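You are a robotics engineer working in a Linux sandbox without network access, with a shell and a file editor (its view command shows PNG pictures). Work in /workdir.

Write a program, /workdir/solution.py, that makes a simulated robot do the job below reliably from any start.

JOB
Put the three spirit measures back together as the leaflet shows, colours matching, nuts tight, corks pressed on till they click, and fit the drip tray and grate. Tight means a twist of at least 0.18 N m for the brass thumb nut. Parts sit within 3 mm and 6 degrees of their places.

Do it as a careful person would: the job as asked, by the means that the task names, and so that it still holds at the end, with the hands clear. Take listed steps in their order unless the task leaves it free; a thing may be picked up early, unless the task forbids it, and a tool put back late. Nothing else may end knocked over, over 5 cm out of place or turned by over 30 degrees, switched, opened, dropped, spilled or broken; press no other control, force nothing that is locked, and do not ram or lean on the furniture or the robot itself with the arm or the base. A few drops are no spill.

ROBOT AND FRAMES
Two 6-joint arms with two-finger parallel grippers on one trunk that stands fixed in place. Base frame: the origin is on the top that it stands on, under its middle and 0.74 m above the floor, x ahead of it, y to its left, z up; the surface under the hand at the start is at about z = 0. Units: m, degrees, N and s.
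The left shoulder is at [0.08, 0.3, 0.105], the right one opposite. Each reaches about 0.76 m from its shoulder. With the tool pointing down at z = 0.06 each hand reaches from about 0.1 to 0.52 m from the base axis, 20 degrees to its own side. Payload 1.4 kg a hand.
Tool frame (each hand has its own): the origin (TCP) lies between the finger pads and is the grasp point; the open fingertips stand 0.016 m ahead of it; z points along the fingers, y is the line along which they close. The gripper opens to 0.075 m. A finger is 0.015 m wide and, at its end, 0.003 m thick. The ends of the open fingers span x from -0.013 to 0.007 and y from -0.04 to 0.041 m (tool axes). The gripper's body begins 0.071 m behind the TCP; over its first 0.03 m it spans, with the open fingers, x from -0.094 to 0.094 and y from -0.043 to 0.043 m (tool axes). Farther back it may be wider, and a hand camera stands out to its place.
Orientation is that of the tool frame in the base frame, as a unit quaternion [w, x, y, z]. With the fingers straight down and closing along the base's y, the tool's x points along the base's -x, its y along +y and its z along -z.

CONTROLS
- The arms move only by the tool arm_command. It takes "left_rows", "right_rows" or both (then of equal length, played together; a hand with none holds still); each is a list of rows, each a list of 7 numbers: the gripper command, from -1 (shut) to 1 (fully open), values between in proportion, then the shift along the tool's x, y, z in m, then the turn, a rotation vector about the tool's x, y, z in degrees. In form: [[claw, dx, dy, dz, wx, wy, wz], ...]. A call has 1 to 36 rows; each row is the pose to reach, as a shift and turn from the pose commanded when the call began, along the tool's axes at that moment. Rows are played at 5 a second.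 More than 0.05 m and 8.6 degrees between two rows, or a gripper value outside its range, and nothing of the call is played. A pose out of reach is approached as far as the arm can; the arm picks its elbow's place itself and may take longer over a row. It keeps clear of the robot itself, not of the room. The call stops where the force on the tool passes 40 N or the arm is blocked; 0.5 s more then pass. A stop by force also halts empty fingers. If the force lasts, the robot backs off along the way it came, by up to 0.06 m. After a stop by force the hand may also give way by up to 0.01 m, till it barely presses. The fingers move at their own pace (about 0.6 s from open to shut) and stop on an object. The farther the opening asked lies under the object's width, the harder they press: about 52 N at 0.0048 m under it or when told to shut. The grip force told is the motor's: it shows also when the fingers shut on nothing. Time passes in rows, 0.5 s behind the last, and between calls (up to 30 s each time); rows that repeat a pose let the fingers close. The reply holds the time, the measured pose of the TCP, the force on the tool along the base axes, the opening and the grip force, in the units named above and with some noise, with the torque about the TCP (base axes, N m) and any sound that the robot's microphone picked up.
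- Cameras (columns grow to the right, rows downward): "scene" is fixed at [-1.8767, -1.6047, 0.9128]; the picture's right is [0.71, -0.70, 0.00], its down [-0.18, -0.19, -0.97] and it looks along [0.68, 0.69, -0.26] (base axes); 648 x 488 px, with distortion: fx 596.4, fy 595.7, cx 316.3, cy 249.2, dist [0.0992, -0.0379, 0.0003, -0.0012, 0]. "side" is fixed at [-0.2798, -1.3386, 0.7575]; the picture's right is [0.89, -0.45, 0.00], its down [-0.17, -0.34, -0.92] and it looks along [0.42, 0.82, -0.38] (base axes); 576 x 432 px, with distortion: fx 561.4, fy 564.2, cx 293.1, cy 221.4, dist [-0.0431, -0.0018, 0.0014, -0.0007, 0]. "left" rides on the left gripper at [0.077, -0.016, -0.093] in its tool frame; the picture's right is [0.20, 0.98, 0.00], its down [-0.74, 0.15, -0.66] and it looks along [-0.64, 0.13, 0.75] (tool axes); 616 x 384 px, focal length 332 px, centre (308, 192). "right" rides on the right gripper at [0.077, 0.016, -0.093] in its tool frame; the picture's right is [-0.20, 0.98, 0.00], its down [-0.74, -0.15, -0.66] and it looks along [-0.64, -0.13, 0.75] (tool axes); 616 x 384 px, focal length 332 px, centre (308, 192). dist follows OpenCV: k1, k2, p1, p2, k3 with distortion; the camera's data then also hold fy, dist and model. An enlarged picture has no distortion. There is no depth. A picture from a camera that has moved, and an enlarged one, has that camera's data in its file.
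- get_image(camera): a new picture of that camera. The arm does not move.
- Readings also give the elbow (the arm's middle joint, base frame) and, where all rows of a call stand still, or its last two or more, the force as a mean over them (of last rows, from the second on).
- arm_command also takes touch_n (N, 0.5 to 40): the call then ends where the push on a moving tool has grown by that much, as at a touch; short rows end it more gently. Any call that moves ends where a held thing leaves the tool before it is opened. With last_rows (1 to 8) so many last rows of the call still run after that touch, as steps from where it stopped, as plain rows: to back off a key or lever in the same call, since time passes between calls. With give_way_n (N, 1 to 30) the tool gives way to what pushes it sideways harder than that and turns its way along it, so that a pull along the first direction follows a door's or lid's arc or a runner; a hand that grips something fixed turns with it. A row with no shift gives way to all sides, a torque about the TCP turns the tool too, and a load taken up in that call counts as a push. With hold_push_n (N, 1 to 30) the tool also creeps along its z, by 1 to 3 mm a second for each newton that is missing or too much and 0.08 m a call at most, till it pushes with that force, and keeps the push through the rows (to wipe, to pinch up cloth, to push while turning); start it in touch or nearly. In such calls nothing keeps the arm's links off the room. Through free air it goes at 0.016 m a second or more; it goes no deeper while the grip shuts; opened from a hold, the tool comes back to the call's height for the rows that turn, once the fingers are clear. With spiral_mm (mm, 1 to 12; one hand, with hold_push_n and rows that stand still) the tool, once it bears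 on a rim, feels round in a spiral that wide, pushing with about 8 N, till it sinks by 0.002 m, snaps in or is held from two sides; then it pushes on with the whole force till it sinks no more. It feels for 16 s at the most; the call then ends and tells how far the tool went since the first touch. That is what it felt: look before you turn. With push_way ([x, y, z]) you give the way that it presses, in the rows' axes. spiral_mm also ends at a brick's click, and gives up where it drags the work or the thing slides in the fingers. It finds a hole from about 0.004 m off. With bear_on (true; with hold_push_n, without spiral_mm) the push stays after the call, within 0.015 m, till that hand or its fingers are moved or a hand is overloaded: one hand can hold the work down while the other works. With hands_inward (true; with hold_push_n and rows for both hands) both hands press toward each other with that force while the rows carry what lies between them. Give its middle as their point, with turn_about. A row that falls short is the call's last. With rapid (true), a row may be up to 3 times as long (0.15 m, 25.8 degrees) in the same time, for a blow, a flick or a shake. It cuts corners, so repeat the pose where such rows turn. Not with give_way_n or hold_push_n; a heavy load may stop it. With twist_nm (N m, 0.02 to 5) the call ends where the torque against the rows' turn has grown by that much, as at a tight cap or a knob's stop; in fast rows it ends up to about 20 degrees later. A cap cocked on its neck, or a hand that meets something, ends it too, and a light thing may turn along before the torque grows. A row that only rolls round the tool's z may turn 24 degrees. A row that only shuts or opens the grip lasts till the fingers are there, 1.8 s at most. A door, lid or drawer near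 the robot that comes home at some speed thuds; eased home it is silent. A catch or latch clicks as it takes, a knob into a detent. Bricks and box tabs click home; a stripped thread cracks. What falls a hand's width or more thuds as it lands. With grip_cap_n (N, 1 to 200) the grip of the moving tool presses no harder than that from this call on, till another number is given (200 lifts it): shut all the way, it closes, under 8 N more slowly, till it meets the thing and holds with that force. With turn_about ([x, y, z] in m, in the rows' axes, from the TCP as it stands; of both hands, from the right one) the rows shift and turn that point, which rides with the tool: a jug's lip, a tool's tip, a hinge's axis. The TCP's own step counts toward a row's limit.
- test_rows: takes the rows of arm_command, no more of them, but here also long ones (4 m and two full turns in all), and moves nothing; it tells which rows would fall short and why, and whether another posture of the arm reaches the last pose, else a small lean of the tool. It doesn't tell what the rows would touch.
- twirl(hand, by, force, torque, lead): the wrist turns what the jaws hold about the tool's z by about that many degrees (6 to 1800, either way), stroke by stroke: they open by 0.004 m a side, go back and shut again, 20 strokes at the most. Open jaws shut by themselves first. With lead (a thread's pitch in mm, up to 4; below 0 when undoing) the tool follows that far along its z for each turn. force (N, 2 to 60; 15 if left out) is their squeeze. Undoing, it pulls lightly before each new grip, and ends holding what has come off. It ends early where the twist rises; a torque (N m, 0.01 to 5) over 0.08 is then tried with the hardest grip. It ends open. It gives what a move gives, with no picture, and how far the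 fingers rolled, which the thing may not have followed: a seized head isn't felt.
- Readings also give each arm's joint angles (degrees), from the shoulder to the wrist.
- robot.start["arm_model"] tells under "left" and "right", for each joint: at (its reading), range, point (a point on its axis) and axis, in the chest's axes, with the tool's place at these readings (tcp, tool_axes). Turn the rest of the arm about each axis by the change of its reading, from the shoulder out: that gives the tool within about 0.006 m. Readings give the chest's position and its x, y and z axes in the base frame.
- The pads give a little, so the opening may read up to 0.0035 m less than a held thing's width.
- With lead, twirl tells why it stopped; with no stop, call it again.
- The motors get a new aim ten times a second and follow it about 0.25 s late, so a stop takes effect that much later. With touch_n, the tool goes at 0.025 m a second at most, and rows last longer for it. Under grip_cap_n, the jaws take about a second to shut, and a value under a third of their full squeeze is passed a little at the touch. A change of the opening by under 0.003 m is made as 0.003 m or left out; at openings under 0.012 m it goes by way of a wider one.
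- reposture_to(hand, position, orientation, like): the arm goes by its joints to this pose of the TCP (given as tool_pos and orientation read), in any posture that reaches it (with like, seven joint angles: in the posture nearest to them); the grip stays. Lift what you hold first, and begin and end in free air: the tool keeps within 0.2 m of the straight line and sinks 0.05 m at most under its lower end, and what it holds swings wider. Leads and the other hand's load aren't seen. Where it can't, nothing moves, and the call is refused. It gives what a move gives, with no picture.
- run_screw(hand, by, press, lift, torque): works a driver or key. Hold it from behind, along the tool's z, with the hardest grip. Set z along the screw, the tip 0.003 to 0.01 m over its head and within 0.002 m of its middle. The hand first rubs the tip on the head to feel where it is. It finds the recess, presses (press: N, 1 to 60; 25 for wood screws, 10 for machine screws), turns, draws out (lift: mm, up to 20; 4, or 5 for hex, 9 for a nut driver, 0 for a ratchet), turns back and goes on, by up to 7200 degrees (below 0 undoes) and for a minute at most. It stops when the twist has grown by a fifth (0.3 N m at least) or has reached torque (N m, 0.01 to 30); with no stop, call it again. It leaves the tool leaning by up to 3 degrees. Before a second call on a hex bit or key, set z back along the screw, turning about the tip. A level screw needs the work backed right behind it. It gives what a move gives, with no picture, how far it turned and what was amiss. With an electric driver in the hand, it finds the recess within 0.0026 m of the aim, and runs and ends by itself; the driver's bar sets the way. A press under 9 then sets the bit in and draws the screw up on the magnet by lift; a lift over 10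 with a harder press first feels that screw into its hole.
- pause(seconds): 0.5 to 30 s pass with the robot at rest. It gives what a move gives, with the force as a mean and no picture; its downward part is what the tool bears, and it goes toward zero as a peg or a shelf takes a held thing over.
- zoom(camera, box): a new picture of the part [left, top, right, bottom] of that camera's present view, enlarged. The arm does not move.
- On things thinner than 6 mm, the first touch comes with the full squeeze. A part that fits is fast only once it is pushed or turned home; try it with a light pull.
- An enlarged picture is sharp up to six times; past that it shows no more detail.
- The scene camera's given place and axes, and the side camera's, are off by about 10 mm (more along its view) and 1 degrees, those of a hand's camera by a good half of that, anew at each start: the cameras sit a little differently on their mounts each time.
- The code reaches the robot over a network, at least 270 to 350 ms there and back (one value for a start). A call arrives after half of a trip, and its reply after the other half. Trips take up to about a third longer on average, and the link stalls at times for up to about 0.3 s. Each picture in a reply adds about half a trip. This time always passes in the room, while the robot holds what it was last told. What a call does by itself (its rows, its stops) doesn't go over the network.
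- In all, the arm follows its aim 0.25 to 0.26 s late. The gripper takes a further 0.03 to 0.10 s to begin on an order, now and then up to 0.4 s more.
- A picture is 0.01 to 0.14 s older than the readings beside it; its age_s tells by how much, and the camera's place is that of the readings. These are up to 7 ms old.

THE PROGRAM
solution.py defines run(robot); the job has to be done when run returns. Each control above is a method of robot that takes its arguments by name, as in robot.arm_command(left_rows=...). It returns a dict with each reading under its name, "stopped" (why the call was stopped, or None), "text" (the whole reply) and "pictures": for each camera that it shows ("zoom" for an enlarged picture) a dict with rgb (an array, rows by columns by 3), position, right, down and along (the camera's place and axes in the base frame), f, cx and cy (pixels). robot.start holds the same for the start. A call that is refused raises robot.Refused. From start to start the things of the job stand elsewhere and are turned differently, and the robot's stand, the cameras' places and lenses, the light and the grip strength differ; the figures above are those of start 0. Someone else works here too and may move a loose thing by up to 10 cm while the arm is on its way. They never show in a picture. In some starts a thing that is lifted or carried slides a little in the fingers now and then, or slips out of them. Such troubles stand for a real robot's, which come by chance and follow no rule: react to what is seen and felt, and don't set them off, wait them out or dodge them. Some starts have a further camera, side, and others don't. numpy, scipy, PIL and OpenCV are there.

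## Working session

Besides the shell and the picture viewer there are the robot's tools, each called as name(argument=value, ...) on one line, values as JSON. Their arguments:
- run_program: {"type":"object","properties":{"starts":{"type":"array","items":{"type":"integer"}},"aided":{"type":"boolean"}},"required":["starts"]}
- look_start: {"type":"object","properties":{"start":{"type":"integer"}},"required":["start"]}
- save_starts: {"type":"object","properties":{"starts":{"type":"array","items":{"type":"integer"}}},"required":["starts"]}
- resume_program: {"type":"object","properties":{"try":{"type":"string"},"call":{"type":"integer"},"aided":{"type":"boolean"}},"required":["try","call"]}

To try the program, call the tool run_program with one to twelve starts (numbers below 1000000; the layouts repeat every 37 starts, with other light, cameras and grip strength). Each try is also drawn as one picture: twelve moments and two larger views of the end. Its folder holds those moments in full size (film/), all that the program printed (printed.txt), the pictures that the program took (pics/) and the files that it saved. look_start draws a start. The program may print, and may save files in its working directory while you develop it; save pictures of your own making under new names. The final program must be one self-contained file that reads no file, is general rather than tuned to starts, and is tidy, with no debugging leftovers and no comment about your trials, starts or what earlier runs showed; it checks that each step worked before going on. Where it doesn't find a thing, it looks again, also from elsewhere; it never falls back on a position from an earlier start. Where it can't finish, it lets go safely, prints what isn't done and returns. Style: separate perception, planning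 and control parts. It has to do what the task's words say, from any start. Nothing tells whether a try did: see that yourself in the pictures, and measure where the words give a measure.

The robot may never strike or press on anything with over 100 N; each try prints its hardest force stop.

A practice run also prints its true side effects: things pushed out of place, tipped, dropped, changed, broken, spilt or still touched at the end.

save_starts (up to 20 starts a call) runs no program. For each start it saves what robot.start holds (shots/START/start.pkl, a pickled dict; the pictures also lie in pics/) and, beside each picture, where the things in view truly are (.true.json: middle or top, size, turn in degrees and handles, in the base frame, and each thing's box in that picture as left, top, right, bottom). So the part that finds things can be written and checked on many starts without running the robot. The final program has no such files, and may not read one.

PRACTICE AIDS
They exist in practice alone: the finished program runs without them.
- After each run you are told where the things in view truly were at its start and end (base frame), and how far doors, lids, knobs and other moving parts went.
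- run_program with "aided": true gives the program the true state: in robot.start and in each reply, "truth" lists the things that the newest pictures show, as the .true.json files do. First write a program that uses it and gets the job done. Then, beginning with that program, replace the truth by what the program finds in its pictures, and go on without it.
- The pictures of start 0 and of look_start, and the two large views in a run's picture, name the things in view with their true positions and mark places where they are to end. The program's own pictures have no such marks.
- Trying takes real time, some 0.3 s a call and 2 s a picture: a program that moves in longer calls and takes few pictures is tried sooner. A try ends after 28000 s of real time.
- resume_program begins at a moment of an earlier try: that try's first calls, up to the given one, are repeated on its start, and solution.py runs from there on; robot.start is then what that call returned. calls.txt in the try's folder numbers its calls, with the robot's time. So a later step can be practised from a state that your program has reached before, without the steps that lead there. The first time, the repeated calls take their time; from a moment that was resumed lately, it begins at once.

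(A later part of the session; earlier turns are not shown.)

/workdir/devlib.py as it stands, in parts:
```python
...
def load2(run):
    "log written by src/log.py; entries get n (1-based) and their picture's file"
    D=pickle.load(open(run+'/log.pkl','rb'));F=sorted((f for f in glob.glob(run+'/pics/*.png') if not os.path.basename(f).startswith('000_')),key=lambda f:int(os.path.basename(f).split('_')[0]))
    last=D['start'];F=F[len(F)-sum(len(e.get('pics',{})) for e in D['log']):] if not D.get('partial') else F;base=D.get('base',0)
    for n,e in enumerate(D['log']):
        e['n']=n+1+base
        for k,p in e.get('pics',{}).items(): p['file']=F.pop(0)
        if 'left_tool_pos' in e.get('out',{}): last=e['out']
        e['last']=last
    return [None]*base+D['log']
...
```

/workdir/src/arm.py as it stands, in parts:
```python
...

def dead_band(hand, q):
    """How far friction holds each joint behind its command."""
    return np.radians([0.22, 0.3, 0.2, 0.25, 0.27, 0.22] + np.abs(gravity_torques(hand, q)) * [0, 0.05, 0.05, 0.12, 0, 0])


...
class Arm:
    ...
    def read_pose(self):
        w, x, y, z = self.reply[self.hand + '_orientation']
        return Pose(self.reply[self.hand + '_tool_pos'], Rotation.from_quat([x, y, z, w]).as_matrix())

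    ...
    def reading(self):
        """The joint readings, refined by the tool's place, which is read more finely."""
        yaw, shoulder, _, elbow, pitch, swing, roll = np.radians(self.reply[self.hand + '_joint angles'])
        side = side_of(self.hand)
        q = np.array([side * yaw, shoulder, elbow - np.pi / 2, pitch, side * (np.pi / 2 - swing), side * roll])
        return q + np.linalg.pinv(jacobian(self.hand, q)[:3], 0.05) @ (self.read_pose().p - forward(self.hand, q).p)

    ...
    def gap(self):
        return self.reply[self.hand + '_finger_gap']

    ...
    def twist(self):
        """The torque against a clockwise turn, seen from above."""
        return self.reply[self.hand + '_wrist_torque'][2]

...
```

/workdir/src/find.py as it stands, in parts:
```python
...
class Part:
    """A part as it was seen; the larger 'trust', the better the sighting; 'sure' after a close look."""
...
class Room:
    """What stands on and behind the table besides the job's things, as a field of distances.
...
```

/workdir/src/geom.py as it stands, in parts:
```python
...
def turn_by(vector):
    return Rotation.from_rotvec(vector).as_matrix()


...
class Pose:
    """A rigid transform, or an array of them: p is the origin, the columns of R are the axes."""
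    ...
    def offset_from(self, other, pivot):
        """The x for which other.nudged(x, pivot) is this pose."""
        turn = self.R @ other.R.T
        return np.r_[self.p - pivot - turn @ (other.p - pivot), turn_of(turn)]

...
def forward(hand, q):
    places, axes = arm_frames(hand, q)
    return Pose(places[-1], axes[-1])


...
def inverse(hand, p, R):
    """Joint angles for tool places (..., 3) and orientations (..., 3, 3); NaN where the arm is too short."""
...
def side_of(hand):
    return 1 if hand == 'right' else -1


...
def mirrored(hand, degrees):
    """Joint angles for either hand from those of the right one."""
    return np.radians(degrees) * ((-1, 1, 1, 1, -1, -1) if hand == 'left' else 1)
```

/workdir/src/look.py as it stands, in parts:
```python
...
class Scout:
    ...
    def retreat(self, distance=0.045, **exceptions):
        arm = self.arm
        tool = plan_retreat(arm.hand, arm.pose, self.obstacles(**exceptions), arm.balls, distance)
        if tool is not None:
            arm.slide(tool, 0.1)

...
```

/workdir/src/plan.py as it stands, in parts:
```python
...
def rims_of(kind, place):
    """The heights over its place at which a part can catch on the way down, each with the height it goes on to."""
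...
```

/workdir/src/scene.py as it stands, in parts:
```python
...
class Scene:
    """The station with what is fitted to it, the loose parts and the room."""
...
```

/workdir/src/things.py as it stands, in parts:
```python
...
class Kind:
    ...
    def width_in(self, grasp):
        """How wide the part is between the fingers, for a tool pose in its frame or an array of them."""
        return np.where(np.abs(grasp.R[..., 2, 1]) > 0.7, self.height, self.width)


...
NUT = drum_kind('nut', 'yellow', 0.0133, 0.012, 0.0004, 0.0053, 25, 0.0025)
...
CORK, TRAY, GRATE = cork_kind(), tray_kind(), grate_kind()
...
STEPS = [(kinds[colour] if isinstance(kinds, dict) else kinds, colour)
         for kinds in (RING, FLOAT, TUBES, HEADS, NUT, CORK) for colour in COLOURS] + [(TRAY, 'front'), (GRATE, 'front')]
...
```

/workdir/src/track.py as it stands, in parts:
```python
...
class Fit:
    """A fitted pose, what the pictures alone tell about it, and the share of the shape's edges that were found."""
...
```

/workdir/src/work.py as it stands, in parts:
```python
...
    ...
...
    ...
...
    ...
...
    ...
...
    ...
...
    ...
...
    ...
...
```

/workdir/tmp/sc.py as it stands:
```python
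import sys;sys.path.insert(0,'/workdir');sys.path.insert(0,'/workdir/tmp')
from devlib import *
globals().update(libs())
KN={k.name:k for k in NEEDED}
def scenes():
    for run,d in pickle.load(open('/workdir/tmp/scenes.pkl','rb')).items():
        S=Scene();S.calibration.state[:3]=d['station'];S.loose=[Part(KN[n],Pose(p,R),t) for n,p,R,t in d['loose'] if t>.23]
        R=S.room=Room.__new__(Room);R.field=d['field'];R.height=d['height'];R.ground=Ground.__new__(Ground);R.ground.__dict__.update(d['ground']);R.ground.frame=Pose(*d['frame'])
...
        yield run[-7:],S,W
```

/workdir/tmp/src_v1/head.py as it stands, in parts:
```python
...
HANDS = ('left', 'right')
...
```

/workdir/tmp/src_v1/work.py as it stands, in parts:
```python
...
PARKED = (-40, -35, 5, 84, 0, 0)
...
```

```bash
                                  elevation, heading_of(ARM_BASE[arm.hand] - point) + turn)
        if posture is not None:
            arm.go(posture, obstacles, FULL_OPENING)
        return posture is not None

    def calibrate(self):
        """Looks at the station from several sides, to learn how this arm strays from its readings."""
        for turn, elevation in ((0.7, 45), (-0.6, 45), (0, 32)):
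            if self.view_from(self.scene.station @ (0, 0, 0.1), 0.3, elevation, turn):
                self.scene.locate_station([self.arm.picture()])

    def look_at(self, point, seed=0):
        """Brings a camera over the point and updates the parts there. Tells whether one could get there."""
        options = [(*view_posture(hand, point, arm.posture, obstacles_in(self.scene, hand), hand_balls(hand, FULL_OPENING), seed=seed), hand)
                   for hand, arm in self.arms.items()]
        posture, _, hand = min(options, key=lambda option: option[1] + 4 * np.linalg.norm(point - ARM_BASE[option[2]]))
        if posture is not None:
            self.use(hand).go(posture, self.obstacles(), FULL_OPENING)
            self.scene.take_in([self.arm.picture()])
        return posture is not None

    def inspect(self, part, seed):
        """A close look at a spotted part. Returns what is there, or None."""
        scene, part.sure = self.scene, False
        reached = self.look_at(part.middle, seed)
        there = [other for other in scene.loose if overlap(part, other) and other.kind in relatives(part.kind) and not other.sure]
        scene.loose = [other for other in scene.loose if other not in there]
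        kinds = scene.missing(relatives(part.kind)) or [part.kind]
        if reached and there:
            span = 0.16 if part.kind in TUBES.values() else span_for(part.kind) + 0.01
            seen = identify(scene.without_station(self.arm.picture(there[0].middle, span)), there[0], kinds)
            note('inspect', part.kind.name, '->', seen.kind.name, seen.middle, seen.pose.R[:, 2], round(seen.trust, 2))
            if seen.trust > 0.5:
                seen.sure = True
                scene.loose = [other for other in scene.loose if not overlap(seen, other)] + [seen]
                return seen
        note('not there', part.kind.name, part.middle, reached, len(there))
        scene.dismissed += there
        return None

    def search(self):
        """Looks farther and farther afield, yielding after each look."""
        scene = self.scene
        for part in scene.dismissed[-2:]:
            scene.dismissed = []
            yield self.look_at(part.middle, seed=99)
        for y in (0.06, -0.06):
            scene.dismissed = []
            yield self.look_at(scene.station @ (0.085, y, 0))
        for postures, hand in itertools.product((REAR_SURVEY, SURVEY), HANDS):
            self.use(hand)
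            views, scene.dismissed = self.sweep(postures), []
            scene.take_in(views)
            scene.room.take_in(views, scene.loose)
            yield True

    def find(self, kind, but=()):
        """A loose part of this kind, freshly seen from near, but none of those given."""
        search = self.search()
        for look in range(40):
            spotted = [part for part in self.scene.candidates(kind) if part not in but]
            if spotted:
                part = self.inspect(spotted[0], look)
                if part and part.kind is kind:
                    return part
            elif next(search, None) is None:
                break
        raise Trouble(f'no {kind.name} is to be found')

    def see_held(self, picture=None):
        """Measures how the part sits in the fingers; if it has slid, it is sought farther off."""
        arm = self.arm
        kind, tool, guess = arm.held.kind, arm.pose, arm.carried.pose
        picture = picture or arm.picture(guess @ kind.middle, span_for(kind))
        axes, pads = np.kron(np.eye(2), tool.R), tool @ PADS
        fit = fit_shape([picture], kind.shape, guess, axes @ np.diag(HELD ** 2) @ axes.T, pads, 0.006)
        if likeness(picture, kind, fit) < 0.62:
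            starts = [guess.nudged(np.r_[0, 0, 0, tool.R[:, 1] * turn], pads) for turn in np.radians(np.arange(-45, 46, 5))]
            other = fit_shape([picture], kind.shape, guess, axes @ np.diag((3 * HELD) ** 2) @ axes.T, pads, 0.014, starts)
            fit = other if likeness(picture, kind, other) > likeness(picture, kind, fit) + 0.04 else fit
        x = (tool.inv() @ fit.pose).offset_from(arm.held.pose, PADS); note('  held', kind.name, x[:3] * 1000, np.degrees(x[3:]), round(likeness(picture, kind, fit), 2), fit.count, 'gap', arm.gap)
        if likeness(picture, kind, fit) < 0.35:
            raise Trouble(f'the {kind.name} does not show in the fingers')
        arm.held = Part(kind, tool.inv() @ fit.pose)

    def sight(self, place, height):
        """Measures the held part, and the station where the part's foot will be at that height over its place."""
        arm, kind = self.arm, self.arm.held.kind
        point = self.scene.goal(kind, place).raised(height).p
        close = arm.picture((point + arm.carried.middle) / 2, span_for(kind) + 0.02)
        self.see_held(close)
        pictures = [close] if close.f < 1.3 * arm.lens['f'] else [arm.picture(), close]
        self.scene.locate_station([picture.without(arm.carried.pose @ kind.hull, grow=0.0005) for picture in pictures], point)

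    def picture_of_place(self, kind, place, height=0.0, span=None):
        """A close picture of a part's place. Its camera is corrected by what shows of the station round the part."""
        scene, goal = self.scene, self.scene.goal(kind, place)
        picture = self.arm.picture(goal.raised(height) @ kind.middle, span or span_for(kind) + 0.04)
        scene.locate_station([picture.without(np.vstack([goal @ kind.hull, goal.raised(height) @ kind.hull]), grow=0.002)], goal.p)
        scene.correct([picture])
        return picture

    def examine(self, kind, place):
        """The part that was left at its place, as it sits there, or None. Unless all is well, it looks from elsewhere too."""
        scene, height = self.scene, NUT_REST * (kind is NUT)
        picture = self.picture_of_place(kind, place, height)
        part = fit_part(picture, kind, scene.goal(kind, place).raised(height), 0.012, [0.002, 0.002, 0.01, 0.1, 0.1, 0.05])
        for turn in (0.6, -0.6):
            note('check', kind.name, place, np.array(scene.misfit(part, place)) * (1000, 1000, 57.3), scene.station.R.T @ (part.pose.p - scene.goal(kind, place).p) * 1000, round(part.trust, 2))
            if part.trust > 0.5 and scene.sits_right(part, place):
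                break
            highest = rims_of(kind, place)[0][0] + 0.012
            if self.view_from(scene.goal(kind, place).raised(highest / 2) @ kind.middle, 0.2, 35 if kind.round else 55, turn):
                picture = self.picture_of_place(kind, place, highest / 2, span_for(kind) + 0.04 + highest)
                other = seek_over(picture, kind, scene.goal(kind, place), highest)
                part = other if other.trust > part.trust - 0.05 else part
        return part if part.trust > 0.45 else None

    def nut_gap(self, place, guess):
        """How far the nut is over its head."""
        picture, spread = self.picture_of_place(NUT, place, guess, 0.06), [0.002, 0.002, 0.004, 0.02, 0.02, 0.02]
        goals = [self.scene.goal(kind, place) for kind in (NUT, HEADS[place])]
        nut = fit_part(picture, NUT, goals[0].raised(guess), 0.007, spread)
        head = fit_part(picture.without(nut.pose @ NUT.hull), HEADS[place], goals[1], 0.006, spread)
        note('  gap', np.array([(nut.pose.p - goals[0].p)[2], (head.pose.p - goals[1].p)[2]]) * 1000, round(nut.trust, 2), round(head.trust, 2))
        if nut.trust < 0.35:
            raise Trouble(f'the nut does not show on the {place} rod')
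        return (nut.pose.p - goals[0].p)[2] - (head.pose.p - goals[1].p)[2] * (head.trust > 0.35)
E
cat > src/work.py <<'E'


# ---------------------------------------------------------------- control: the job

ATTEMPTS = 10
NUT_SQUEEZE, TWIST_STOP, TIGHT = 50, 0.25, 0.32         # N, N m, N m
CORK_FORCES = np.arange(4, 33, 2)


class Fitter(Scout):
    """Fits the parts in the leaflet's order."""

    def __init__(self, robot):
        super().__init__(robot)
        self.done, self.troubled = [], False

    # -- picking up and laying down

    def grip(self, part, move):
        """Goes to the part, looks at it once more and closes the fingers on it."""
        scene, arm, kind = self.scene, self.use(move.hand), part.kind
        width = float(kind.width_in(move.grasp))
        arm.go(arm.posture_for(backed(part.pose @ move.grasp, STAND_OFF)), self.obstacles(), width + FINGER_ROOM)
        seen = fit_part(arm.picture(part.middle, span_for(kind) + 0.01), kind, part.pose, 0.018)
        note('take', kind.name, arm.hand, (seen.middle - part.middle) * 1000, round(seen.trust, 2))
        if seen.trust > 0.45:
            part.pose = seen.at_rest().pose
        elif part in scene.loose:
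            raise Trouble(f'the {kind.name} is no longer there')
        tool = part.pose @ move.grasp
        arm.slide(backed(tool, 0.03))
        arm.settle(backed(tool, 0.03), 0.002)
        arm.slide(tool)
        arm.settle(tool)
        arm.set_opening(0, grip_cap_n=kind.squeeze)
        note('gripped', arm.gap, arm.reply[arm.hand + '_grip_force'], arm.pose.offset_from(tool, tool.p)[:3] * 1000)
        if not -0.006 < arm.gap - width < 0.004:
            raise Trouble(f'the fingers did not close on the {kind.name}')
        arm.held = Part(kind, arm.pose.inv() @ part.pose)

    def let_go(self, **exceptions):
        arm = self.arm
        arm.relax()
        arm.set_opening(max(arm.gap, arm.held.kind.width_in(arm.held.pose.inv())) + RELEASE_ROOM, grip_cap_n=200)
        arm.held = None
        self.retreat(**exceptions)

    def lay_down(self, poses):
        """Lays the held part on the table in one of the poses."""
        arm, obstacles = self.arm, self.obstacles()
        tool = plan_laying(arm.hand, arm.held, poses, obstacles)
        if tool is None:
            raise Trouble(f'there is no place to lay the {arm.held.kind.name}')
        arm.go(arm.posture_for(tool.raised(LIFT)), obstacles)
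        arm.slide(tool.raised(0.012))
        arm.slide(tool.raised(-0.008), 0.02, touch_n=6)
        part = arm.carried.at_rest()
        note('laid', (arm.pose.p - tool.p) * 1000)
        self.scene.loose.append(part)
        self.let_go(without=part)

    def fetch(self, kind, place):
        """Takes such a part from the table in a way that lets it be fitted, if need be by laying it down between."""
        scene, awkward = self.scene, []
        for _ in range(6):
            part = self.find(kind, awkward)
            move = plan_move(scene, part, place)
            if move is None:
                awkward.append(part)
                if not scene.missing([kind]) and len(awkward) == len(scene.candidates(kind)):
                    break
                continue
            note('move', kind.name, move.hand, 'cost', round(move.cost, 2), 'lean', np.degrees(lean_of(move.grasp)).round(), move.relay and move.relay.p)
            self.grip(part, move)
            scene.loose.remove(part)
            self.arm.slide(self.arm.pose.raised(LIFT), 0.1)
            self.see_held()
            if move.relay is None:
                return
            self.lay_down([move.relay])
        raise Trouble(f'neither hand can get a useful grip on the {kind.name}')

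    def retake(self, part, place):
        """Takes hold of a part that has not gone down into its place."""
        level = Part(part.kind, Pose(R=turn_between(part.pose.R[:, 2], UP) @ part.pose.R))
        level.pose = level.pose.shifted(part.middle - level.middle)
        move = plan_move(self.scene, level, place)
        if move is None:
            raise Trouble(f'neither hand can get at the {part.kind.name}')
        note('retake', part.kind.name, move.hand, round(move.cost, 2), np.degrees(lean_of(move.grasp)).round())
        self.grip(level, move)
        self.scene.fitted.remove((part.kind, place))
        self.arm.slide(self.arm.pose.raised(0.01))
        self.see_held()

    # -- putting a held part in its place

    def bring(self, place):
        """Carries the held part to where its way in begins, and measures it against the station."""
        arm, kind, station = self.arm, self.arm.held.kind, self.scene.station
        grasp, start = Pose.stack([arm.held.pose.inv()]), way_in(arm.hand, kind, place, station)[0]
        cost = fitting_strain(arm.hand, kind, place, grasp, station, self.obstacles(bare=place))[:, 0]
        note('bring', round(cost.min(), 1))
        if not np.isfinite(cost.min()):
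            raise Trouble(f'the {kind.name} sits too badly in the fingers')
        arm.go(arm.posture_for(tools_for(kind, start, grasp)[cost.argmin(), 0]), self.obstacles())
        if kind in TUBES.values():
            self.see_held()
        else:
            self.sight(place, (ROD_TOP[place] - goal_of(kind, place).p[2]) if kind.round else 0)
        for pose in way_in(arm.hand, kind, place, self.scene.station)[1:-1]:
            arm.slide(self.tool_for(pose))

    def tool_for(self, goal):
        """The tool's pose that brings the held part to the goal, with the least turn its symmetries allow."""
        now, held = self.arm.carried.pose, self.arm.held
        if held.kind.round:
            R = turn_between(now.R[:, 2], goal.R[:, 2]) @ now.R
        else:
            R = max((goal @ held.kind.symmetries).R, key=lambda R: np.trace(R.T @ now.R))
        return Pose(goal.p, R) @ held.pose.inv()

    def aim(self, place, height):
        """The tool's pose with the held part that high over its place."""
        return self.tool_for(self.scene.goal(self.arm.held.kind, place).raised(height))

    def height(self, place):
        return self.arm.carried.pose.p[2] - goal_of(self.arm.held.kind, place).p[2]

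    def lowest_hold(self, place):
        """How far over its place the held part is when the hand can follow it no farther down the rod."""
        arm, kind = self.arm, self.arm.held.kind
        heights = np.arange(0, ROD_TOP[place] - goal_of(kind, place).p[2], 0.002)
        tools = Pose.stack([self.aim(place, height) for height in heights])
        gaps = self.obstacles(bare=place).clearance(arm.hand, inverse(arm.hand, tools.p, tools.R),
                                                    hand_balls(arm.hand, kind.width + RELEASE_ROOM))
        return heights[np.flatnonzero(np.r_[True, gaps[:-5] < 0.008])[-1]]

    def stir(self, tool, radius):
        """Moves the held part round in a spiral, out and in again, while it bears on something."""
        pivot, sway = (tool @ self.arm.held.pose).p, 0 if self.arm.held.kind.round else 5
        share = np.linspace(0, 1, 30)[1:]
        swing = radius * np.sin(np.pi * share)
        nudges = np.array([np.cos(6 * np.pi * share), np.sin(6 * np.pi * share), *[0 * share] * 3, sway * np.sin(10 * np.pi * share)])
        self.arm.trace([tool.nudged(x, pivot) for x in (nudges * swing).T])

    def descend(self, place, end, radius=0.003):
        """Lowers the held part to that height over its place, stirring it where it catches. Tells whether it got there."""
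        while True:
            height = max(end, self.height(place) - 0.015)
            tool = self.aim(place, height - 0.003)
            self.arm.slide(tool, 0.025)
            note('  down', round(height * 1000, 1), 'at', round(self.height(place) * 1000, 1), self.arm.pose.offset_from(tool, tool.p)[:2] * 1000, self.arm.force)
            if self.height(place) > height + 0.0035 or not self.arm.held.kind.round and height == end:
                self.stir(tool, radius)
                note('  stirred', round(self.height(place) * 1000, 1), self.arm.pose.offset_from(tool, tool.p)[:2] * 1000, self.arm.force)
            if self.height(place) > height + 0.004 or height == end:
                return self.height(place) <= height + 0.004

    def enter(self, place, rim, end):
        """Takes the held part past the rim that it meets at that height over its place, and on down to 'end'."""
        arm = self.arm
        for radius in (0.003, 0.003, 0.004, 0.005):
            arm.slide(self.aim(place, rim + 0.006))
            self.sight(place, rim)
            tool = self.aim(place, rim + 0.003)
            arm.slide(tool)
            arm.settle(tool)
            note('enter', round(rim * 1000, 1), arm.pose.offset_from(tool, tool.p)[:3] * 1000)
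            if self.descend(place, max(end, self.lowest_hold(place)) if arm.held.kind is FLOAT else end, radius):
                if end > 0.002 or arm.held.kind is CORK:
                    return
                self.sight(place, 0)
                note('seated', np.array(self.scene.misfit(arm.carried, place)) * (1000, 1000, 57.3))
                if self.scene.misfit(arm.carried, place)[1] < end + 0.003:
                    return
        raise Trouble(f'the {arm.held.kind.name} does not go down into its place')

    def put_on(self, place):
        """Lowers the held part into its place, past those rims that still lie below it."""
        rims = rims_of(self.arm.held.kind, place)
        if self.height(place) > rims[0][0] + 0.07 and not self.descend(place, rims[0][0] + 0.06):
            raise Trouble(f'the {self.arm.held.kind.name} does not go over the rod')
        for rim, end in rims:
            if self.height(place) > rim - 0.005 or rim == rims[-1][0]:
                self.enter(place, rim, end)

    def fit(self, kind, place):
        """One go at fitting a part, or at checking one that has been left at its place. Tells whether it sits right."""
        scene = self.scene
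        if (kind, place) not in scene.fitted:
            self.fetch(kind, place)
            self.bring(place)
        else:
            part = self.examine(kind, place)
            if part is None:
                scene.fitted.remove((kind, place))
                self.look_for_fallen(Part(kind, scene.goal(kind, place)))
            if part is None or scene.sits_right(part, place):
                return part is not None
            self.retake(part, place)
        self.put_on(place)
        scene.fitted.append((kind, place))
        self.let_go(bare=place)
        return False

    # -- nuts and corks

    def turn_nut(self, tools, stride):
        """One stroke with the nut in the fingers. Tells whether the twist rose to what counts as tight."""
        arm, at = self.arm, 0
        while at < len(tools) - 1:
            if not arm.trace(tools[at + stride::stride] + tools[-1:], twist_nm=TWIST_STOP):
                break
            at = max(at, int(np.argmax([np.trace(tool.R.T @ arm.pose.R) for tool in tools])))
            for at in range(at + 1, min(at + 7, len(tools))):
                arm.trace([tools[at]])
                note('  twist', at, arm.twist, arm.gap)
                if arm.twist > TIGHT:
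                    return True
        return arm.twist > TIGHT

    def tighten(self, place):
        """Screws the nut down stroke by stroke, slowly toward the end, and lets go once it is tight."""
        hand, stroke = plan_stroke(self.scene, place)
        if len(stroke) < 8:
            raise Trouble(f'neither hand can turn the nut on the {place} rod')
        arm, gap, middle, opening = self.use(hand), NUT_REST / 2, len(stroke) // 2, NUT.width + RELEASE_ROOM
        note('strokes', hand, len(stroke) * 2.5, np.degrees(lean_of(stroke[0])).round())

        def tools(spare=0.0):
            return list((self.scene.goal(NUT, place) @ stroke).raised(max(gap - 0.001, 0.004) + spare))

        def swing(start, end):
            arm.trace([tools(0.0015)[i] for i in (*range(start, end, 3 if end > start else -3), end, end)])

        arm.go(arm.posture_for(backed(tools(0.003)[middle], 0.04)), self.obstacles(), opening)
        gap, at = self.nut_gap(place, gap), middle
        arm.slide(tools(0.0015)[middle])
        for count in range(int(3 * 2 * np.pi * NUT_REST / PITCH / STROKE_STEP / len(stroke))):
            slow = gap < 0.0014
            first, last = (max(0, middle - 17), min(len(stroke) - 1, middle + 17)) if slow else (0, len(stroke) - 1)
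            swing(at, first)
            if count % 4 == 0 or gap < 0.002:
                gap = self.nut_gap(place, gap)
            arm.settle(tools()[first], 0.002, 2)
            arm.set_opening(0, grip_cap_n=NUT_SQUEEZE)
            tight = self.turn_nut(tools()[first:last + 1], 1 if slow else 3)
            note('turned', count, 'gap', round(gap * 1000, 1), 'twist', arm.twist, arm.gap, arm.force)
            arm.set_opening(opening)
            at = int(np.argmax([np.trace(tool.R.T @ arm.pose.R) for tool in tools()]))
            gap = max(0.0, gap - (at - first) * STROKE_STEP / (2 * np.pi) * PITCH)
            if tight or count == 0:
                gap = self.nut_gap(place, gap)
            if tight and gap < 0.001:
                swing(at, middle)
                self.retreat(bare=place)
                return True
        raise Trouble(f'the nut on the {place} rod does not come tight')

    def press(self, place):
        """Presses the cork down with the shut fingertips, harder and harder. Tells whether it clicked."""
        scene = self.scene
        hand, tool = plan_press(scene, place)
        if hand is None:
            raise Trouble(f'neither hand can press the cork on the {place} rod')
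        arm = self.use(hand)

        def over(height):
            return (scene.goal(CORK, place) @ tool).raised(CORK.height + height)

        arm.go(arm.posture_for(over(0.025)), self.obstacles(), 0.004)
        scene.locate_station([arm.picture()], scene.goal(CORK, place).p)
        arm.slide(over(0.008))
        arm.settle(over(0.008))
        arm.slide(over(-0.002), 0.02)
        for force in CORK_FORCES:
            clicked = self.clicked()
            posture = arm.posture_for(over(max(arm.pose.p[2] - over(0).p[2], -0.006) - 0.001))
            arm.follow([posture + yielding(hand, posture, force)], 0.5)
            note('  push', force, round((arm.pose.p[2] - over(0).p[2]) * 1000, 1), arm.pose.offset_from(over(0), over(0).p)[:2] * 1000, arm.force, arm.heard)
            if clicked and force >= 16 or arm.pose.p[2] < over(-0.014).p[2]:
                break
        arm.follow([posture], 0.5)
        arm.slide(over(0.025))
        return self.clicked()

    def clicked(self):
        return any(sound in arm.heard for arm in self.arms.values() for sound in ('snap', 'click'))

    # -- when things go wrong

    def look_for_fallen(self, part):
        self.scene.fallen.add(part.kind)
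        self.scene.dismissed = []
        self.look_at(part.middle * (1, 1, 0))

    def is_at(self, part, place):
        """Whether a part is round its rod, or over the plate and under the spouts."""
        aside, over, _ = self.scene.misfit(part, place)
        if part.kind.round:
            return aside < 0.016 and part.pose.p[2] < ROD_TOP[place] + 0.002
        return aside < 0.03 and over < 0.03

    def recover(self, place):
        """Makes the hand that was at work empty and free again."""
        scene, arm = self.scene, self.arm
        if arm.held is None:
            if arm.opening == 0:
                arm.set_opening(arm.gap + RELEASE_ROOM, grip_cap_n=200)
            self.retreat()
            return
        part, kind = arm.carried, arm.held.kind
        if self.is_at(part, place):
            if (kind, place) not in scene.fitted:
                scene.fitted.append((kind, place))
            self.let_go(bare=place)
        elif arm.gap < kind.width_in(arm.held.pose.inv()) - 0.007 or 'left the tool' in arm.reply['text']:
            arm.held = None
            self.look_for_fallen(part)
        else:
            self.lay_down(free_poses(scene, kind, self.obstacles(), kind.rests if kind is CORK else kind.rests[:1]))

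    def persist(self, attempt, place):
        """Repeats an attempt until it tells of success."""
        reason = 'it did not succeed'
        for _ in range(ATTEMPTS):
            try:
                if self.troubled:
                    self.recover(place)
                    self.troubled = False
                if attempt():
                    return
            except Trouble as trouble:
                note('TROUBLE', trouble)
                reason, self.troubled = trouble, True
        raise Trouble(reason)

    # -- the whole job

    def do(self, kind, place):
        for arm in self.arms.values():
            arm.heard = ''
        self.persist(lambda: self.fit(kind, place), place)
        if kind is NUT:
            self.persist(lambda: self.tighten(place), place)
        if kind is CORK:
            self.persist(lambda: self.press(place), place)
            self.persist(lambda: self.fit(kind, place), place)
        self.done.append((kind, place))

    def work(self):
        if self.scene.room is None:
            self.survey()
            for kind in TUBES.values():
                if self.scene.missing([kind]):
                    self.persist(lambda: self.find(kind), kind.colour)
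            keep(self, 'survey')
        for kind, place in STEPS[len(self.done):]:
            self.do(kind, place)
            keep(self, f'{kind.name} {place}')

    def finish(self):
        """Leaves the hands empty and clear of the work, as far as that can be done."""
        place = STEPS[min(len(self.done), len(STEPS) - 1)][1]
        try:
            if self.arm.held or self.troubled:
                self.recover(place)
            self.park()
        except Trouble as trouble:
            print(f'The {self.arm.hand} arm stays where it is: {trouble}.')


def run(robot):
    fitter = Fitter(robot)
    try:
        fitter.work()
    except Trouble as trouble:
        left = ', '.join(f'{kind.name} ({place})' for kind, place in STEPS[len(fitter.done):])
        print(f'Stopped, because {trouble}. Not done: {left}.')
    fitter.finish()
E
cat > src/log.py <<'E'


# ---- development only
import pickle, time, traceback
np.set_printoptions(precision=4,suppress=True,linewidth=170)
class Logged:
    def __init__(s,r): s.r=r; s.start=r.start; s.Refused=r.Refused; s.log=[]; s.tag=None; s.truth=r.start.get('truth'); s.base=0; s.room=0; s.t=0; s.f=open('notes.txt','w',buffering=1); s.brief=[]
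    def save(s): pickle.dump(dict(start={k:v for k,v in s.start.items() if k!='pictures'},log=s.log,base=s.base),open('log.pkl','wb'))
    def __getattr__(s,name):
        def call(**k):
            try: o=getattr(s.r,name)(**k)
            except s.Refused as e:
                note('REFUSED',name,e); s.log.append(dict(name=name,args=k,tag=s.tag,refused=str(e))); s.save(); raise
            s.log.append(dict(name=name,args=k,tag=s.tag,out={a:b for a,b in o.items() if a!='pictures'},pics={a:{c:d for c,d in b.items() if c!='rgb'} for a,b in o.get('pictures',{}).items()}))
            s.t=o.get('time_s',s.t)
            if o.get('pictures'): s.truth=o.get('truth')
            ex=[l for l in o['text'].split('\n') if not l.startswith(('left_','right_','chest','time','taken','stops so far')) and 'allow a turn' not in l and l.strip()]
            if ex and not o.get('pictures'): note('  #',' | '.join(ex)[:200])
            if len(s.log)%100==0: s.save()
            return o
        return call
ROBOT=[None]
def note(*a):
    r=ROBOT[0]
    print('%4d'%(len(r.log)+r.base),*[np.round(x,1 if np.abs(x).max()>1.01 else 3) if isinstance(x,np.ndarray) else x for x in a],file=r.f)
    if a[0]=='TROUBLE': r.brief.append('%d %s'%(len(r.log)+r.base,str(a[1])[:70]))
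class _P(pickle.Pickler):
    def persistent_id(s,o):
        if isinstance(o,Kind): return ('kind',o.name)
        if isinstance(o,Logged): return ('robot',0)
        if isinstance(o,type) and globals().get(o.__name__) is o and o.__name__!='Rotation': return ('class',o.__name__)
        if isinstance(o,Picture): return ('pic',0)
        if isinstance(o,Room): return ('room',0) if s.skip else None
class _U(pickle.Unpickler):
    def persistent_load(s,k):
        if k[0]=='kind': return [x for x in NEEDED if x.name==k[1]][0]
        if k[0]=='room': return _U(open(s.folder+'/room.pkl','rb')).load()
        return ROBOT[0] if k[0]=='robot' else globals()[k[1]] if k[0]=='class' else None
def keep(worker,name):
    r=ROBOT[0];n=len(r.log)+r.base;note('== state',name,'t=%d'%r.t,'cpu=%d'%time.process_time())
    if name=='survey': note('   loose',*['%s%s%.2f'%(p.kind.name,p.middle[:2].round(2),p.trust) for p in worker.scene.loose])
    if r.room is not worker.scene.room.field:
        r.room=worker.scene.room.field;p=_P(open('room.pkl','wb'));p.skip=False;p.dump(worker.scene.room)
    p=_P(open(f'state_{n}.pkl','wb'));p.skip=True;p.dump(worker)
    if STOP_AFTER and name==STOP_AFTER: raise Trouble('asked to stop')
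def restore(folder,n):
    u=_U(open(f'/workdir/runs/{folder}/state_{n}.pkl','rb'));u.folder='/workdir/runs/'+folder;w=u.load();ROBOT[0].base=n
    if type(w) is not _Fitter: w.__class__=_Fitter
    return w
_framed=Arm.framed
def _f(a,data):
    p=_framed(a,data);r=ROBOT[0];c=a.calibration
    r.log[-1]['view']=dict(hand=a.hand,cam=(p.camera.p,p.camera.R),mount=(c.mounts[a.hand].p,c.mounts[a.hand].R),state=c.state.copy(),cov=c.covariance.astype('f4'),tint=a.table_tint,held=a.held and (a.held.kind.name,a.held.pose.p,a.held.pose.R),blocked=cv2.imencode('.png',p.blocked)[1],reading=a.reading,gap=a.gap)
    return p
Arm.framed=_f
_run,_Fitter=run,Fitter
def run(robot):
    global Fitter
    r=ROBOT[0]=Logged(robot)
    if RESUME: w=restore(*RESUME);Fitter=lambda robot:w
    try: _run(r)
    except Exception: traceback.print_exc(file=r.f);print(traceback.format_exc()[-500:])
    finally: r.save();print('t=%d calls=%d'%(r.t,len(r.log)),'; '.join(r.brief)[-600:])
E
cat > build.sh <<'E'
#!/bin/sh
# usage: build.sh [RESUME python tuple] [STOP_AFTER python string]   (dev build with logging)
cd /workdir/src; for f in head geom track things calib find scene coll plan arm look work log; do cat $f.py; done > ../solution.py
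echo "RESUME=${1:-None};STOP_AFTER=${2:-None}" >> ../solution.py
python3 -m py_compile ../solution.py; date
E
sed -i "s/def libs(names=.*/def libs(names='head geom track things calib find scene coll plan arm look work'):/; s/ns={'note':lambda \*a:None}/ns={'note':lambda *a:None,'keep':lambda *a:None}/" devlib.py
sed -i "s/globals().update(libs(.*/globals().update(libs())/; s/W=Worker.__new__(Worker);W.scene=S/W=Fitter.__new__(Fitter);W.scene=S/" tmp/sc.py
sed -i "s/\[(TRAY,None),(GRATE,None)\]/[(TRAY,'front'),(GRATE,'front')]/; s/plan_move(S,ps\[0\],c,W.obstacles)/plan_move(S,ps[0],c)/" tmp/a.py
./build.sh; python3 -m pyflakes solution.py 2>&1 | head; cd tmp; timeout 550 python3 a.py
```

```text
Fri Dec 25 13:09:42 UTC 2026
python3.13: No module named pyflakes
_start0 [ 0.34 -0.15  0.  ] 5s ring:r1.6/-30 ring:r1.8/-20 ring:l4.8/-25R float:l0.7/35 float:r0.7/35 float:r1.0/40 tube:l0.6/40 tube:r0.6/40 tube:r0.7/45 head:r0.4/30 head:l1.4/40 head:r0.5/35 nut:r1.4/25 nut:r0.6/30 nut:r0.7/35 cork:l1.3/-65 cork:r0.7/75 cork:r0.6/75 tray:l1.4/40 grate:r0.9/40
start38 [ 0.35 -0.15 -0.01] 7s ring:r1.7/-25 ring:r1.5/-30 ring:r1.8/-25 float:l0.7/35 float:l2.0/45 float:r0.7/35 tube:l0.6/40 tube:r0.6/40 tube:r0.8/45 head:r0.4/30 head:r0.4/30 head:r0.4/35 nut:r0.7/35 nut:r0.6/30 nut:l3.4/25R cork:l2.9/-45 cork:r2.0/-55 tray:l4.6/30R grate:r0.9/40
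start39 [ 0.36 -0.14  0.02] 7s ring:r1.7/-25 ring:r1.6/-30 ring:l4.7/-25R float:r0.7/30 float:r0.7/30 float:l3.5/25R tube:l0.6/40 tube:r0.6/40 tube:r0.6/45 head:r0.4/30 head:r0.4/35 head:r0.5/35 nut:r0.5/30 nut:r0.6/30 cork:r0.7/75 cork:r1.1/90 cork:r1.2/40 tray:l1.6/40 grate:r0.9/40
start40 [ 0.36 -0.14  0.8 ] 17s ring:r2.0/-25 ring:r2.1/-30 ring:l4.9/-20R float:r0.7/30 float:r0.8/30 tube:r0.6/35 tube:r0.6/40 tube:r0.6/45 head:r0.3/30 head:r0.5/30 head:r0.4/35 nut:r0.6/30 nut:r0.6/30 nut:r0.6/35 cork:r1.6/-60 cork:r4.3/105R cork:r4.0/-180R tray:l1.8/40 grate:r1.4/40
start41 [ 0.35  0.14 -0.  ] 4s ring:l1.6/-30 float:l0.7/30 float:l0.9/30 float:l0.8/35 tube:l0.6/40 tube:l1.4/40 tube:l0.7/45 head:l0.4/30 head:l1.0/30 head:l0.5/35 nut:l0.5/30 nut:l0.6/30 nut:r0.7/35 cork:r0.6/75 cork:r0.6/80 cork:r0.5/75 tray:l1.4/30 grate:r0.9/40
start42 [0.35 0.15 0.01] 6s ring:l1.6/-25 ring:l1.5/-30 ring:l1.8/-25 float:l0.7/30 float:l0.8/30 float:l0.7/35 tube:l0.6/40 tube:l0.6/40 tube:l0.6/45 head:l0.4/30 head:l0.6/30 head:l0.4/35 nut:l4.4/5R nut:l0.6/30 nut:l0.6/35 cork:r1.6/90 cork:l1.1/35 cork:l1.2/40 tray:l1.6/40 grate:r0.9/40
start44 [0.29 0.1  0.  ] 10s ring:l2.0/-20 ring:l1.7/-30 ring:l2.1/-25 float:l0.9/30 float:l0.7/30 tube:l0.7/40 tube:l0.7/45 head:l0.4/30 head:l0.4/35 head:r0.5/35 nut:r0.9/40 nut:r0.6/35 nut:r0.6/35 cork:r1.3/100 cork:r0.9/90 cork:l4.3/-180R tray:l1.4/20 grate:r0.9/40
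start46 [ 0.35  0.14 -0.02] 17s ring:l1.6/-25 ring:l2.1/-35 ring:l1.8/-25 float:l0.7/30 float:l0.7/30 float:l0.8/35 tube:l0.6/40 tube:l0.6/40 head:l0.5/35 head:l0.4/30 head:r0.6/40 nut:l0.5/30 nut:l0.6/30 nut:l0.6/35 cork:l3.9/-180R cork:r3.9/-180R cork:l0.6/75 tray:l1.4/30 grate:r0.9/40
```

```bash
cd /workdir; python3 - <<'E'
s=open('src/work.py').read()
def sub(a,b):
    global s
    assert s.count(a)==1,a; s=s.replace(a,b)
sub('''    def do(self, kind, place):
        for arm in self.arms.values():
            arm.heard = ''
        self.persist(lambda: self.fit(kind, place), place)
        if kind is NUT:
            self.persist(lambda: self.tighten(place), place)
        if kind is CORK:
            self.persist(lambda: self.press(place), place)
            self.persist(lambda: self.fit(kind, place), place)
        self.done.append((kind, place))
''','''    def advance(self, kind, place):
        """Does what comes next for a part, and tells whether it is finished."""
        if not self.fit(kind, place):
            return False
        if kind is NUT:
            self.tighten(place)
        if kind is CORK and not any(sound in arm.heard for arm in self.arms.values() for sound in CLICKS):
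            self.press(place)
            return False
        return True
''')
sub('''            self.do(kind, place)
''','''            self.persist(lambda: self.advance(kind, place), place)
            self.done.append((kind, place))
''')
sub('''                self.retreat(bare=place)
                return True
''','''                self.retreat(bare=place)
                return
''')
sub('''harder and harder. Tells whether it clicked."""''','''harder and harder, until it has clicked."""''')
sub('''            clicked = self.clicked()
''','''            clicked = any(sound in arm.heard for sound in CLICKS)
''')
sub('''        return self.clicked()

    def clicked(self):
        return any(sound in arm.heard for arm in self.arms.values() for sound in ('snap', 'click'))
''','')
sub('''CORK_FORCES = np.arange(4, 33, 2)
''','''CORK_FORCES, CLICKS = np.arange(4, 33, 2), ('snap', 'click')
''')
sub('''        rims = rims_of(self.arm.held.kind, place)
''','''        rims = rims_of(self.arm.held.kind, place)
        for arm in self.arms.values():
            arm.heard = ''
''')
open('src/work.py','w').write(s)
E
cat > tmp/dry.py <<'E'
"control flow on a kinematic stand-in with perception stubbed out"
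import sc,time,traceback
from sc import *
G=Fitter.fit.__globals__
class Fake:
    class Refused(Exception): pass
    def __init__(s):
        s.start=pickle.load(open('/workdir/shots/0/start.pkl','rb'))
        s.o={k:v for k,v in s.start.items() if k!='pictures'};s.o['text']='';s.o['stopped']=None;s.t=0;s.pics=0;s.T={};s.calls=0
        for h in HANDS: s.put(h,forward(h,mirrored(h,PARKED)))
        s.start=dict(s.o,pictures=s.start['pictures'])
    def put(s,h,T):
        s.T[h]=T;s.o[h+'_tool_pos']=T.p;s.o[h+'_orientation']=Rotation.from_matrix(T.R).as_quat(scalar_first=True)
        q=np.degrees(inverse(h,T.p,T.R));k=side_of(h);s.o[h+'_joint angles']=[k*q[0],q[1],0,q[2]+90,q[3],90-k*q[4],k*q[5]]
    def arm_command(s,**k):
        s.calls+=1
        for h in HANDS:
            if h+'_rows' in k:
                r=np.array(k[h+'_rows']);assert np.isfinite(r).all() and len(r)<=36
                P=[Pose()]+[Pose(x[1:4],turn_by(np.radians(x[4:]))) for x in r]
                for a,b in zip(P,P[1:]):
                    x=b.offset_from(a,a.p);assert np.linalg.norm(x[:3])<.05 and np.degrees(np.linalg.norm(x[3:]))<8.6,x
                s.put(h,s.T[h]@P[-1]);n=len(r);s.o[h+'_finger_gap']=(r[-1,0]+1)*.0375 or s.width
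                s.o[h+'_wrist_torque']=[0,0,.5*(s.gap<.0003)]
        s.t+=n*.2+.8;return dict(s.o,pictures={},heard='snap')
    def get_image(s,camera): s.pics+=1;return dict(text='',pictures={camera:s.start['pictures'][camera]})
    def zoom(s,camera,box): s.pics+=1;return dict(text='',pictures={'zoom':s.start['pictures'][camera]})
G['dead_band']=lambda h,q:np.zeros(6)
G['fit_part']=lambda p,k,pose,*a,**kw:Part(k,pose,.8)
G['identify']=lambda p,part,kinds:Part(part.kind,part.pose,.8)
G['fit_shape']=lambda ps,sh,g,*a,**k:Fit(g,g.p,np.eye(6),.8,500)
G['likeness']=lambda *a:.8
Scene.locate_station=lambda *a:True;Scene.take_in=lambda *a:None;Room.take_in=lambda *a:None
_g=Fitter.grip
def grip(w,part,move): F.width=float(part.kind.width_in(move.grasp));_g(w,part,move)
Fitter.grip=grip
_n=Fitter.nut_gap
def ng(w,place,guess): F.gap=_n(w,place,guess);F.width=.025;return F.gap
Fitter.nut_gap=ng
_p=Fitter.put_on
def po(w,place):
    _p(w,place)
_l=Fitter.let_go
def lg(w,**k):
    _l(w,**k)
    for a in w.arms.values(): a.heard=''
Fitter.let_go=lg
G['note']=lambda *a:print('  ',len(W.done),*a) if a[0]=='TROUBLE' or os.environ.get('V') else None
for run,S,_ in scenes():
    if sys.argv[1:] and run[-2:] not in sys.argv[1:]: continue
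    F=Fake();F.gap=1;F.width=0;W=Fitter(F);W.scene=S;t0=time.time()
    for a in W.arms.values(): a.calibration=S.calibration
    for kind,place in STEPS:
        if not any(p.kind is kind for p in S.loose): S.fitted.append((kind,place));W.done.append(0);continue
        try: W.persist(lambda:W.advance(kind,place),place)
        except Trouble as e: print('gave up',kind.name,place,e);W.arm.held=None;W.troubled=False
        W.done.append(0);F.gap=1
    W.finish();print(run,'t',round(F.t),'calls',F.calls,'pics',F.pics,'cpu',round(time.time()-t0))
E
cd tmp; (timeout 500 python3 dry.py t0 38 39 40 > d1.txt 2>&1 & timeout 500 python3 dry.py 41 42 44 46 > d2.txt 2>&1; wait); cat d1.txt d2.txt | cut -c1-200 | head -80
```

```text
_start0 t 1253 calls 579 pics 204 cpu 41
start38 t 1218 calls 563 pics 199 cpu 35
start39 t 1088 calls 511 pics 186 cpu 32
start40 t 1245 calls 563 pics 200 cpu 41
start41 t 1094 calls 504 pics 179 cpu 22
start42 t 1204 calls 556 pics 199 cpu 29
start44 t 1147 calls 519 pics 184 cpu 34
start46 t 1178 calls 544 pics 194 cpu 46
```

```bash
cd /workdir
./build.sh
```

```text
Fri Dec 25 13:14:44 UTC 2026
```

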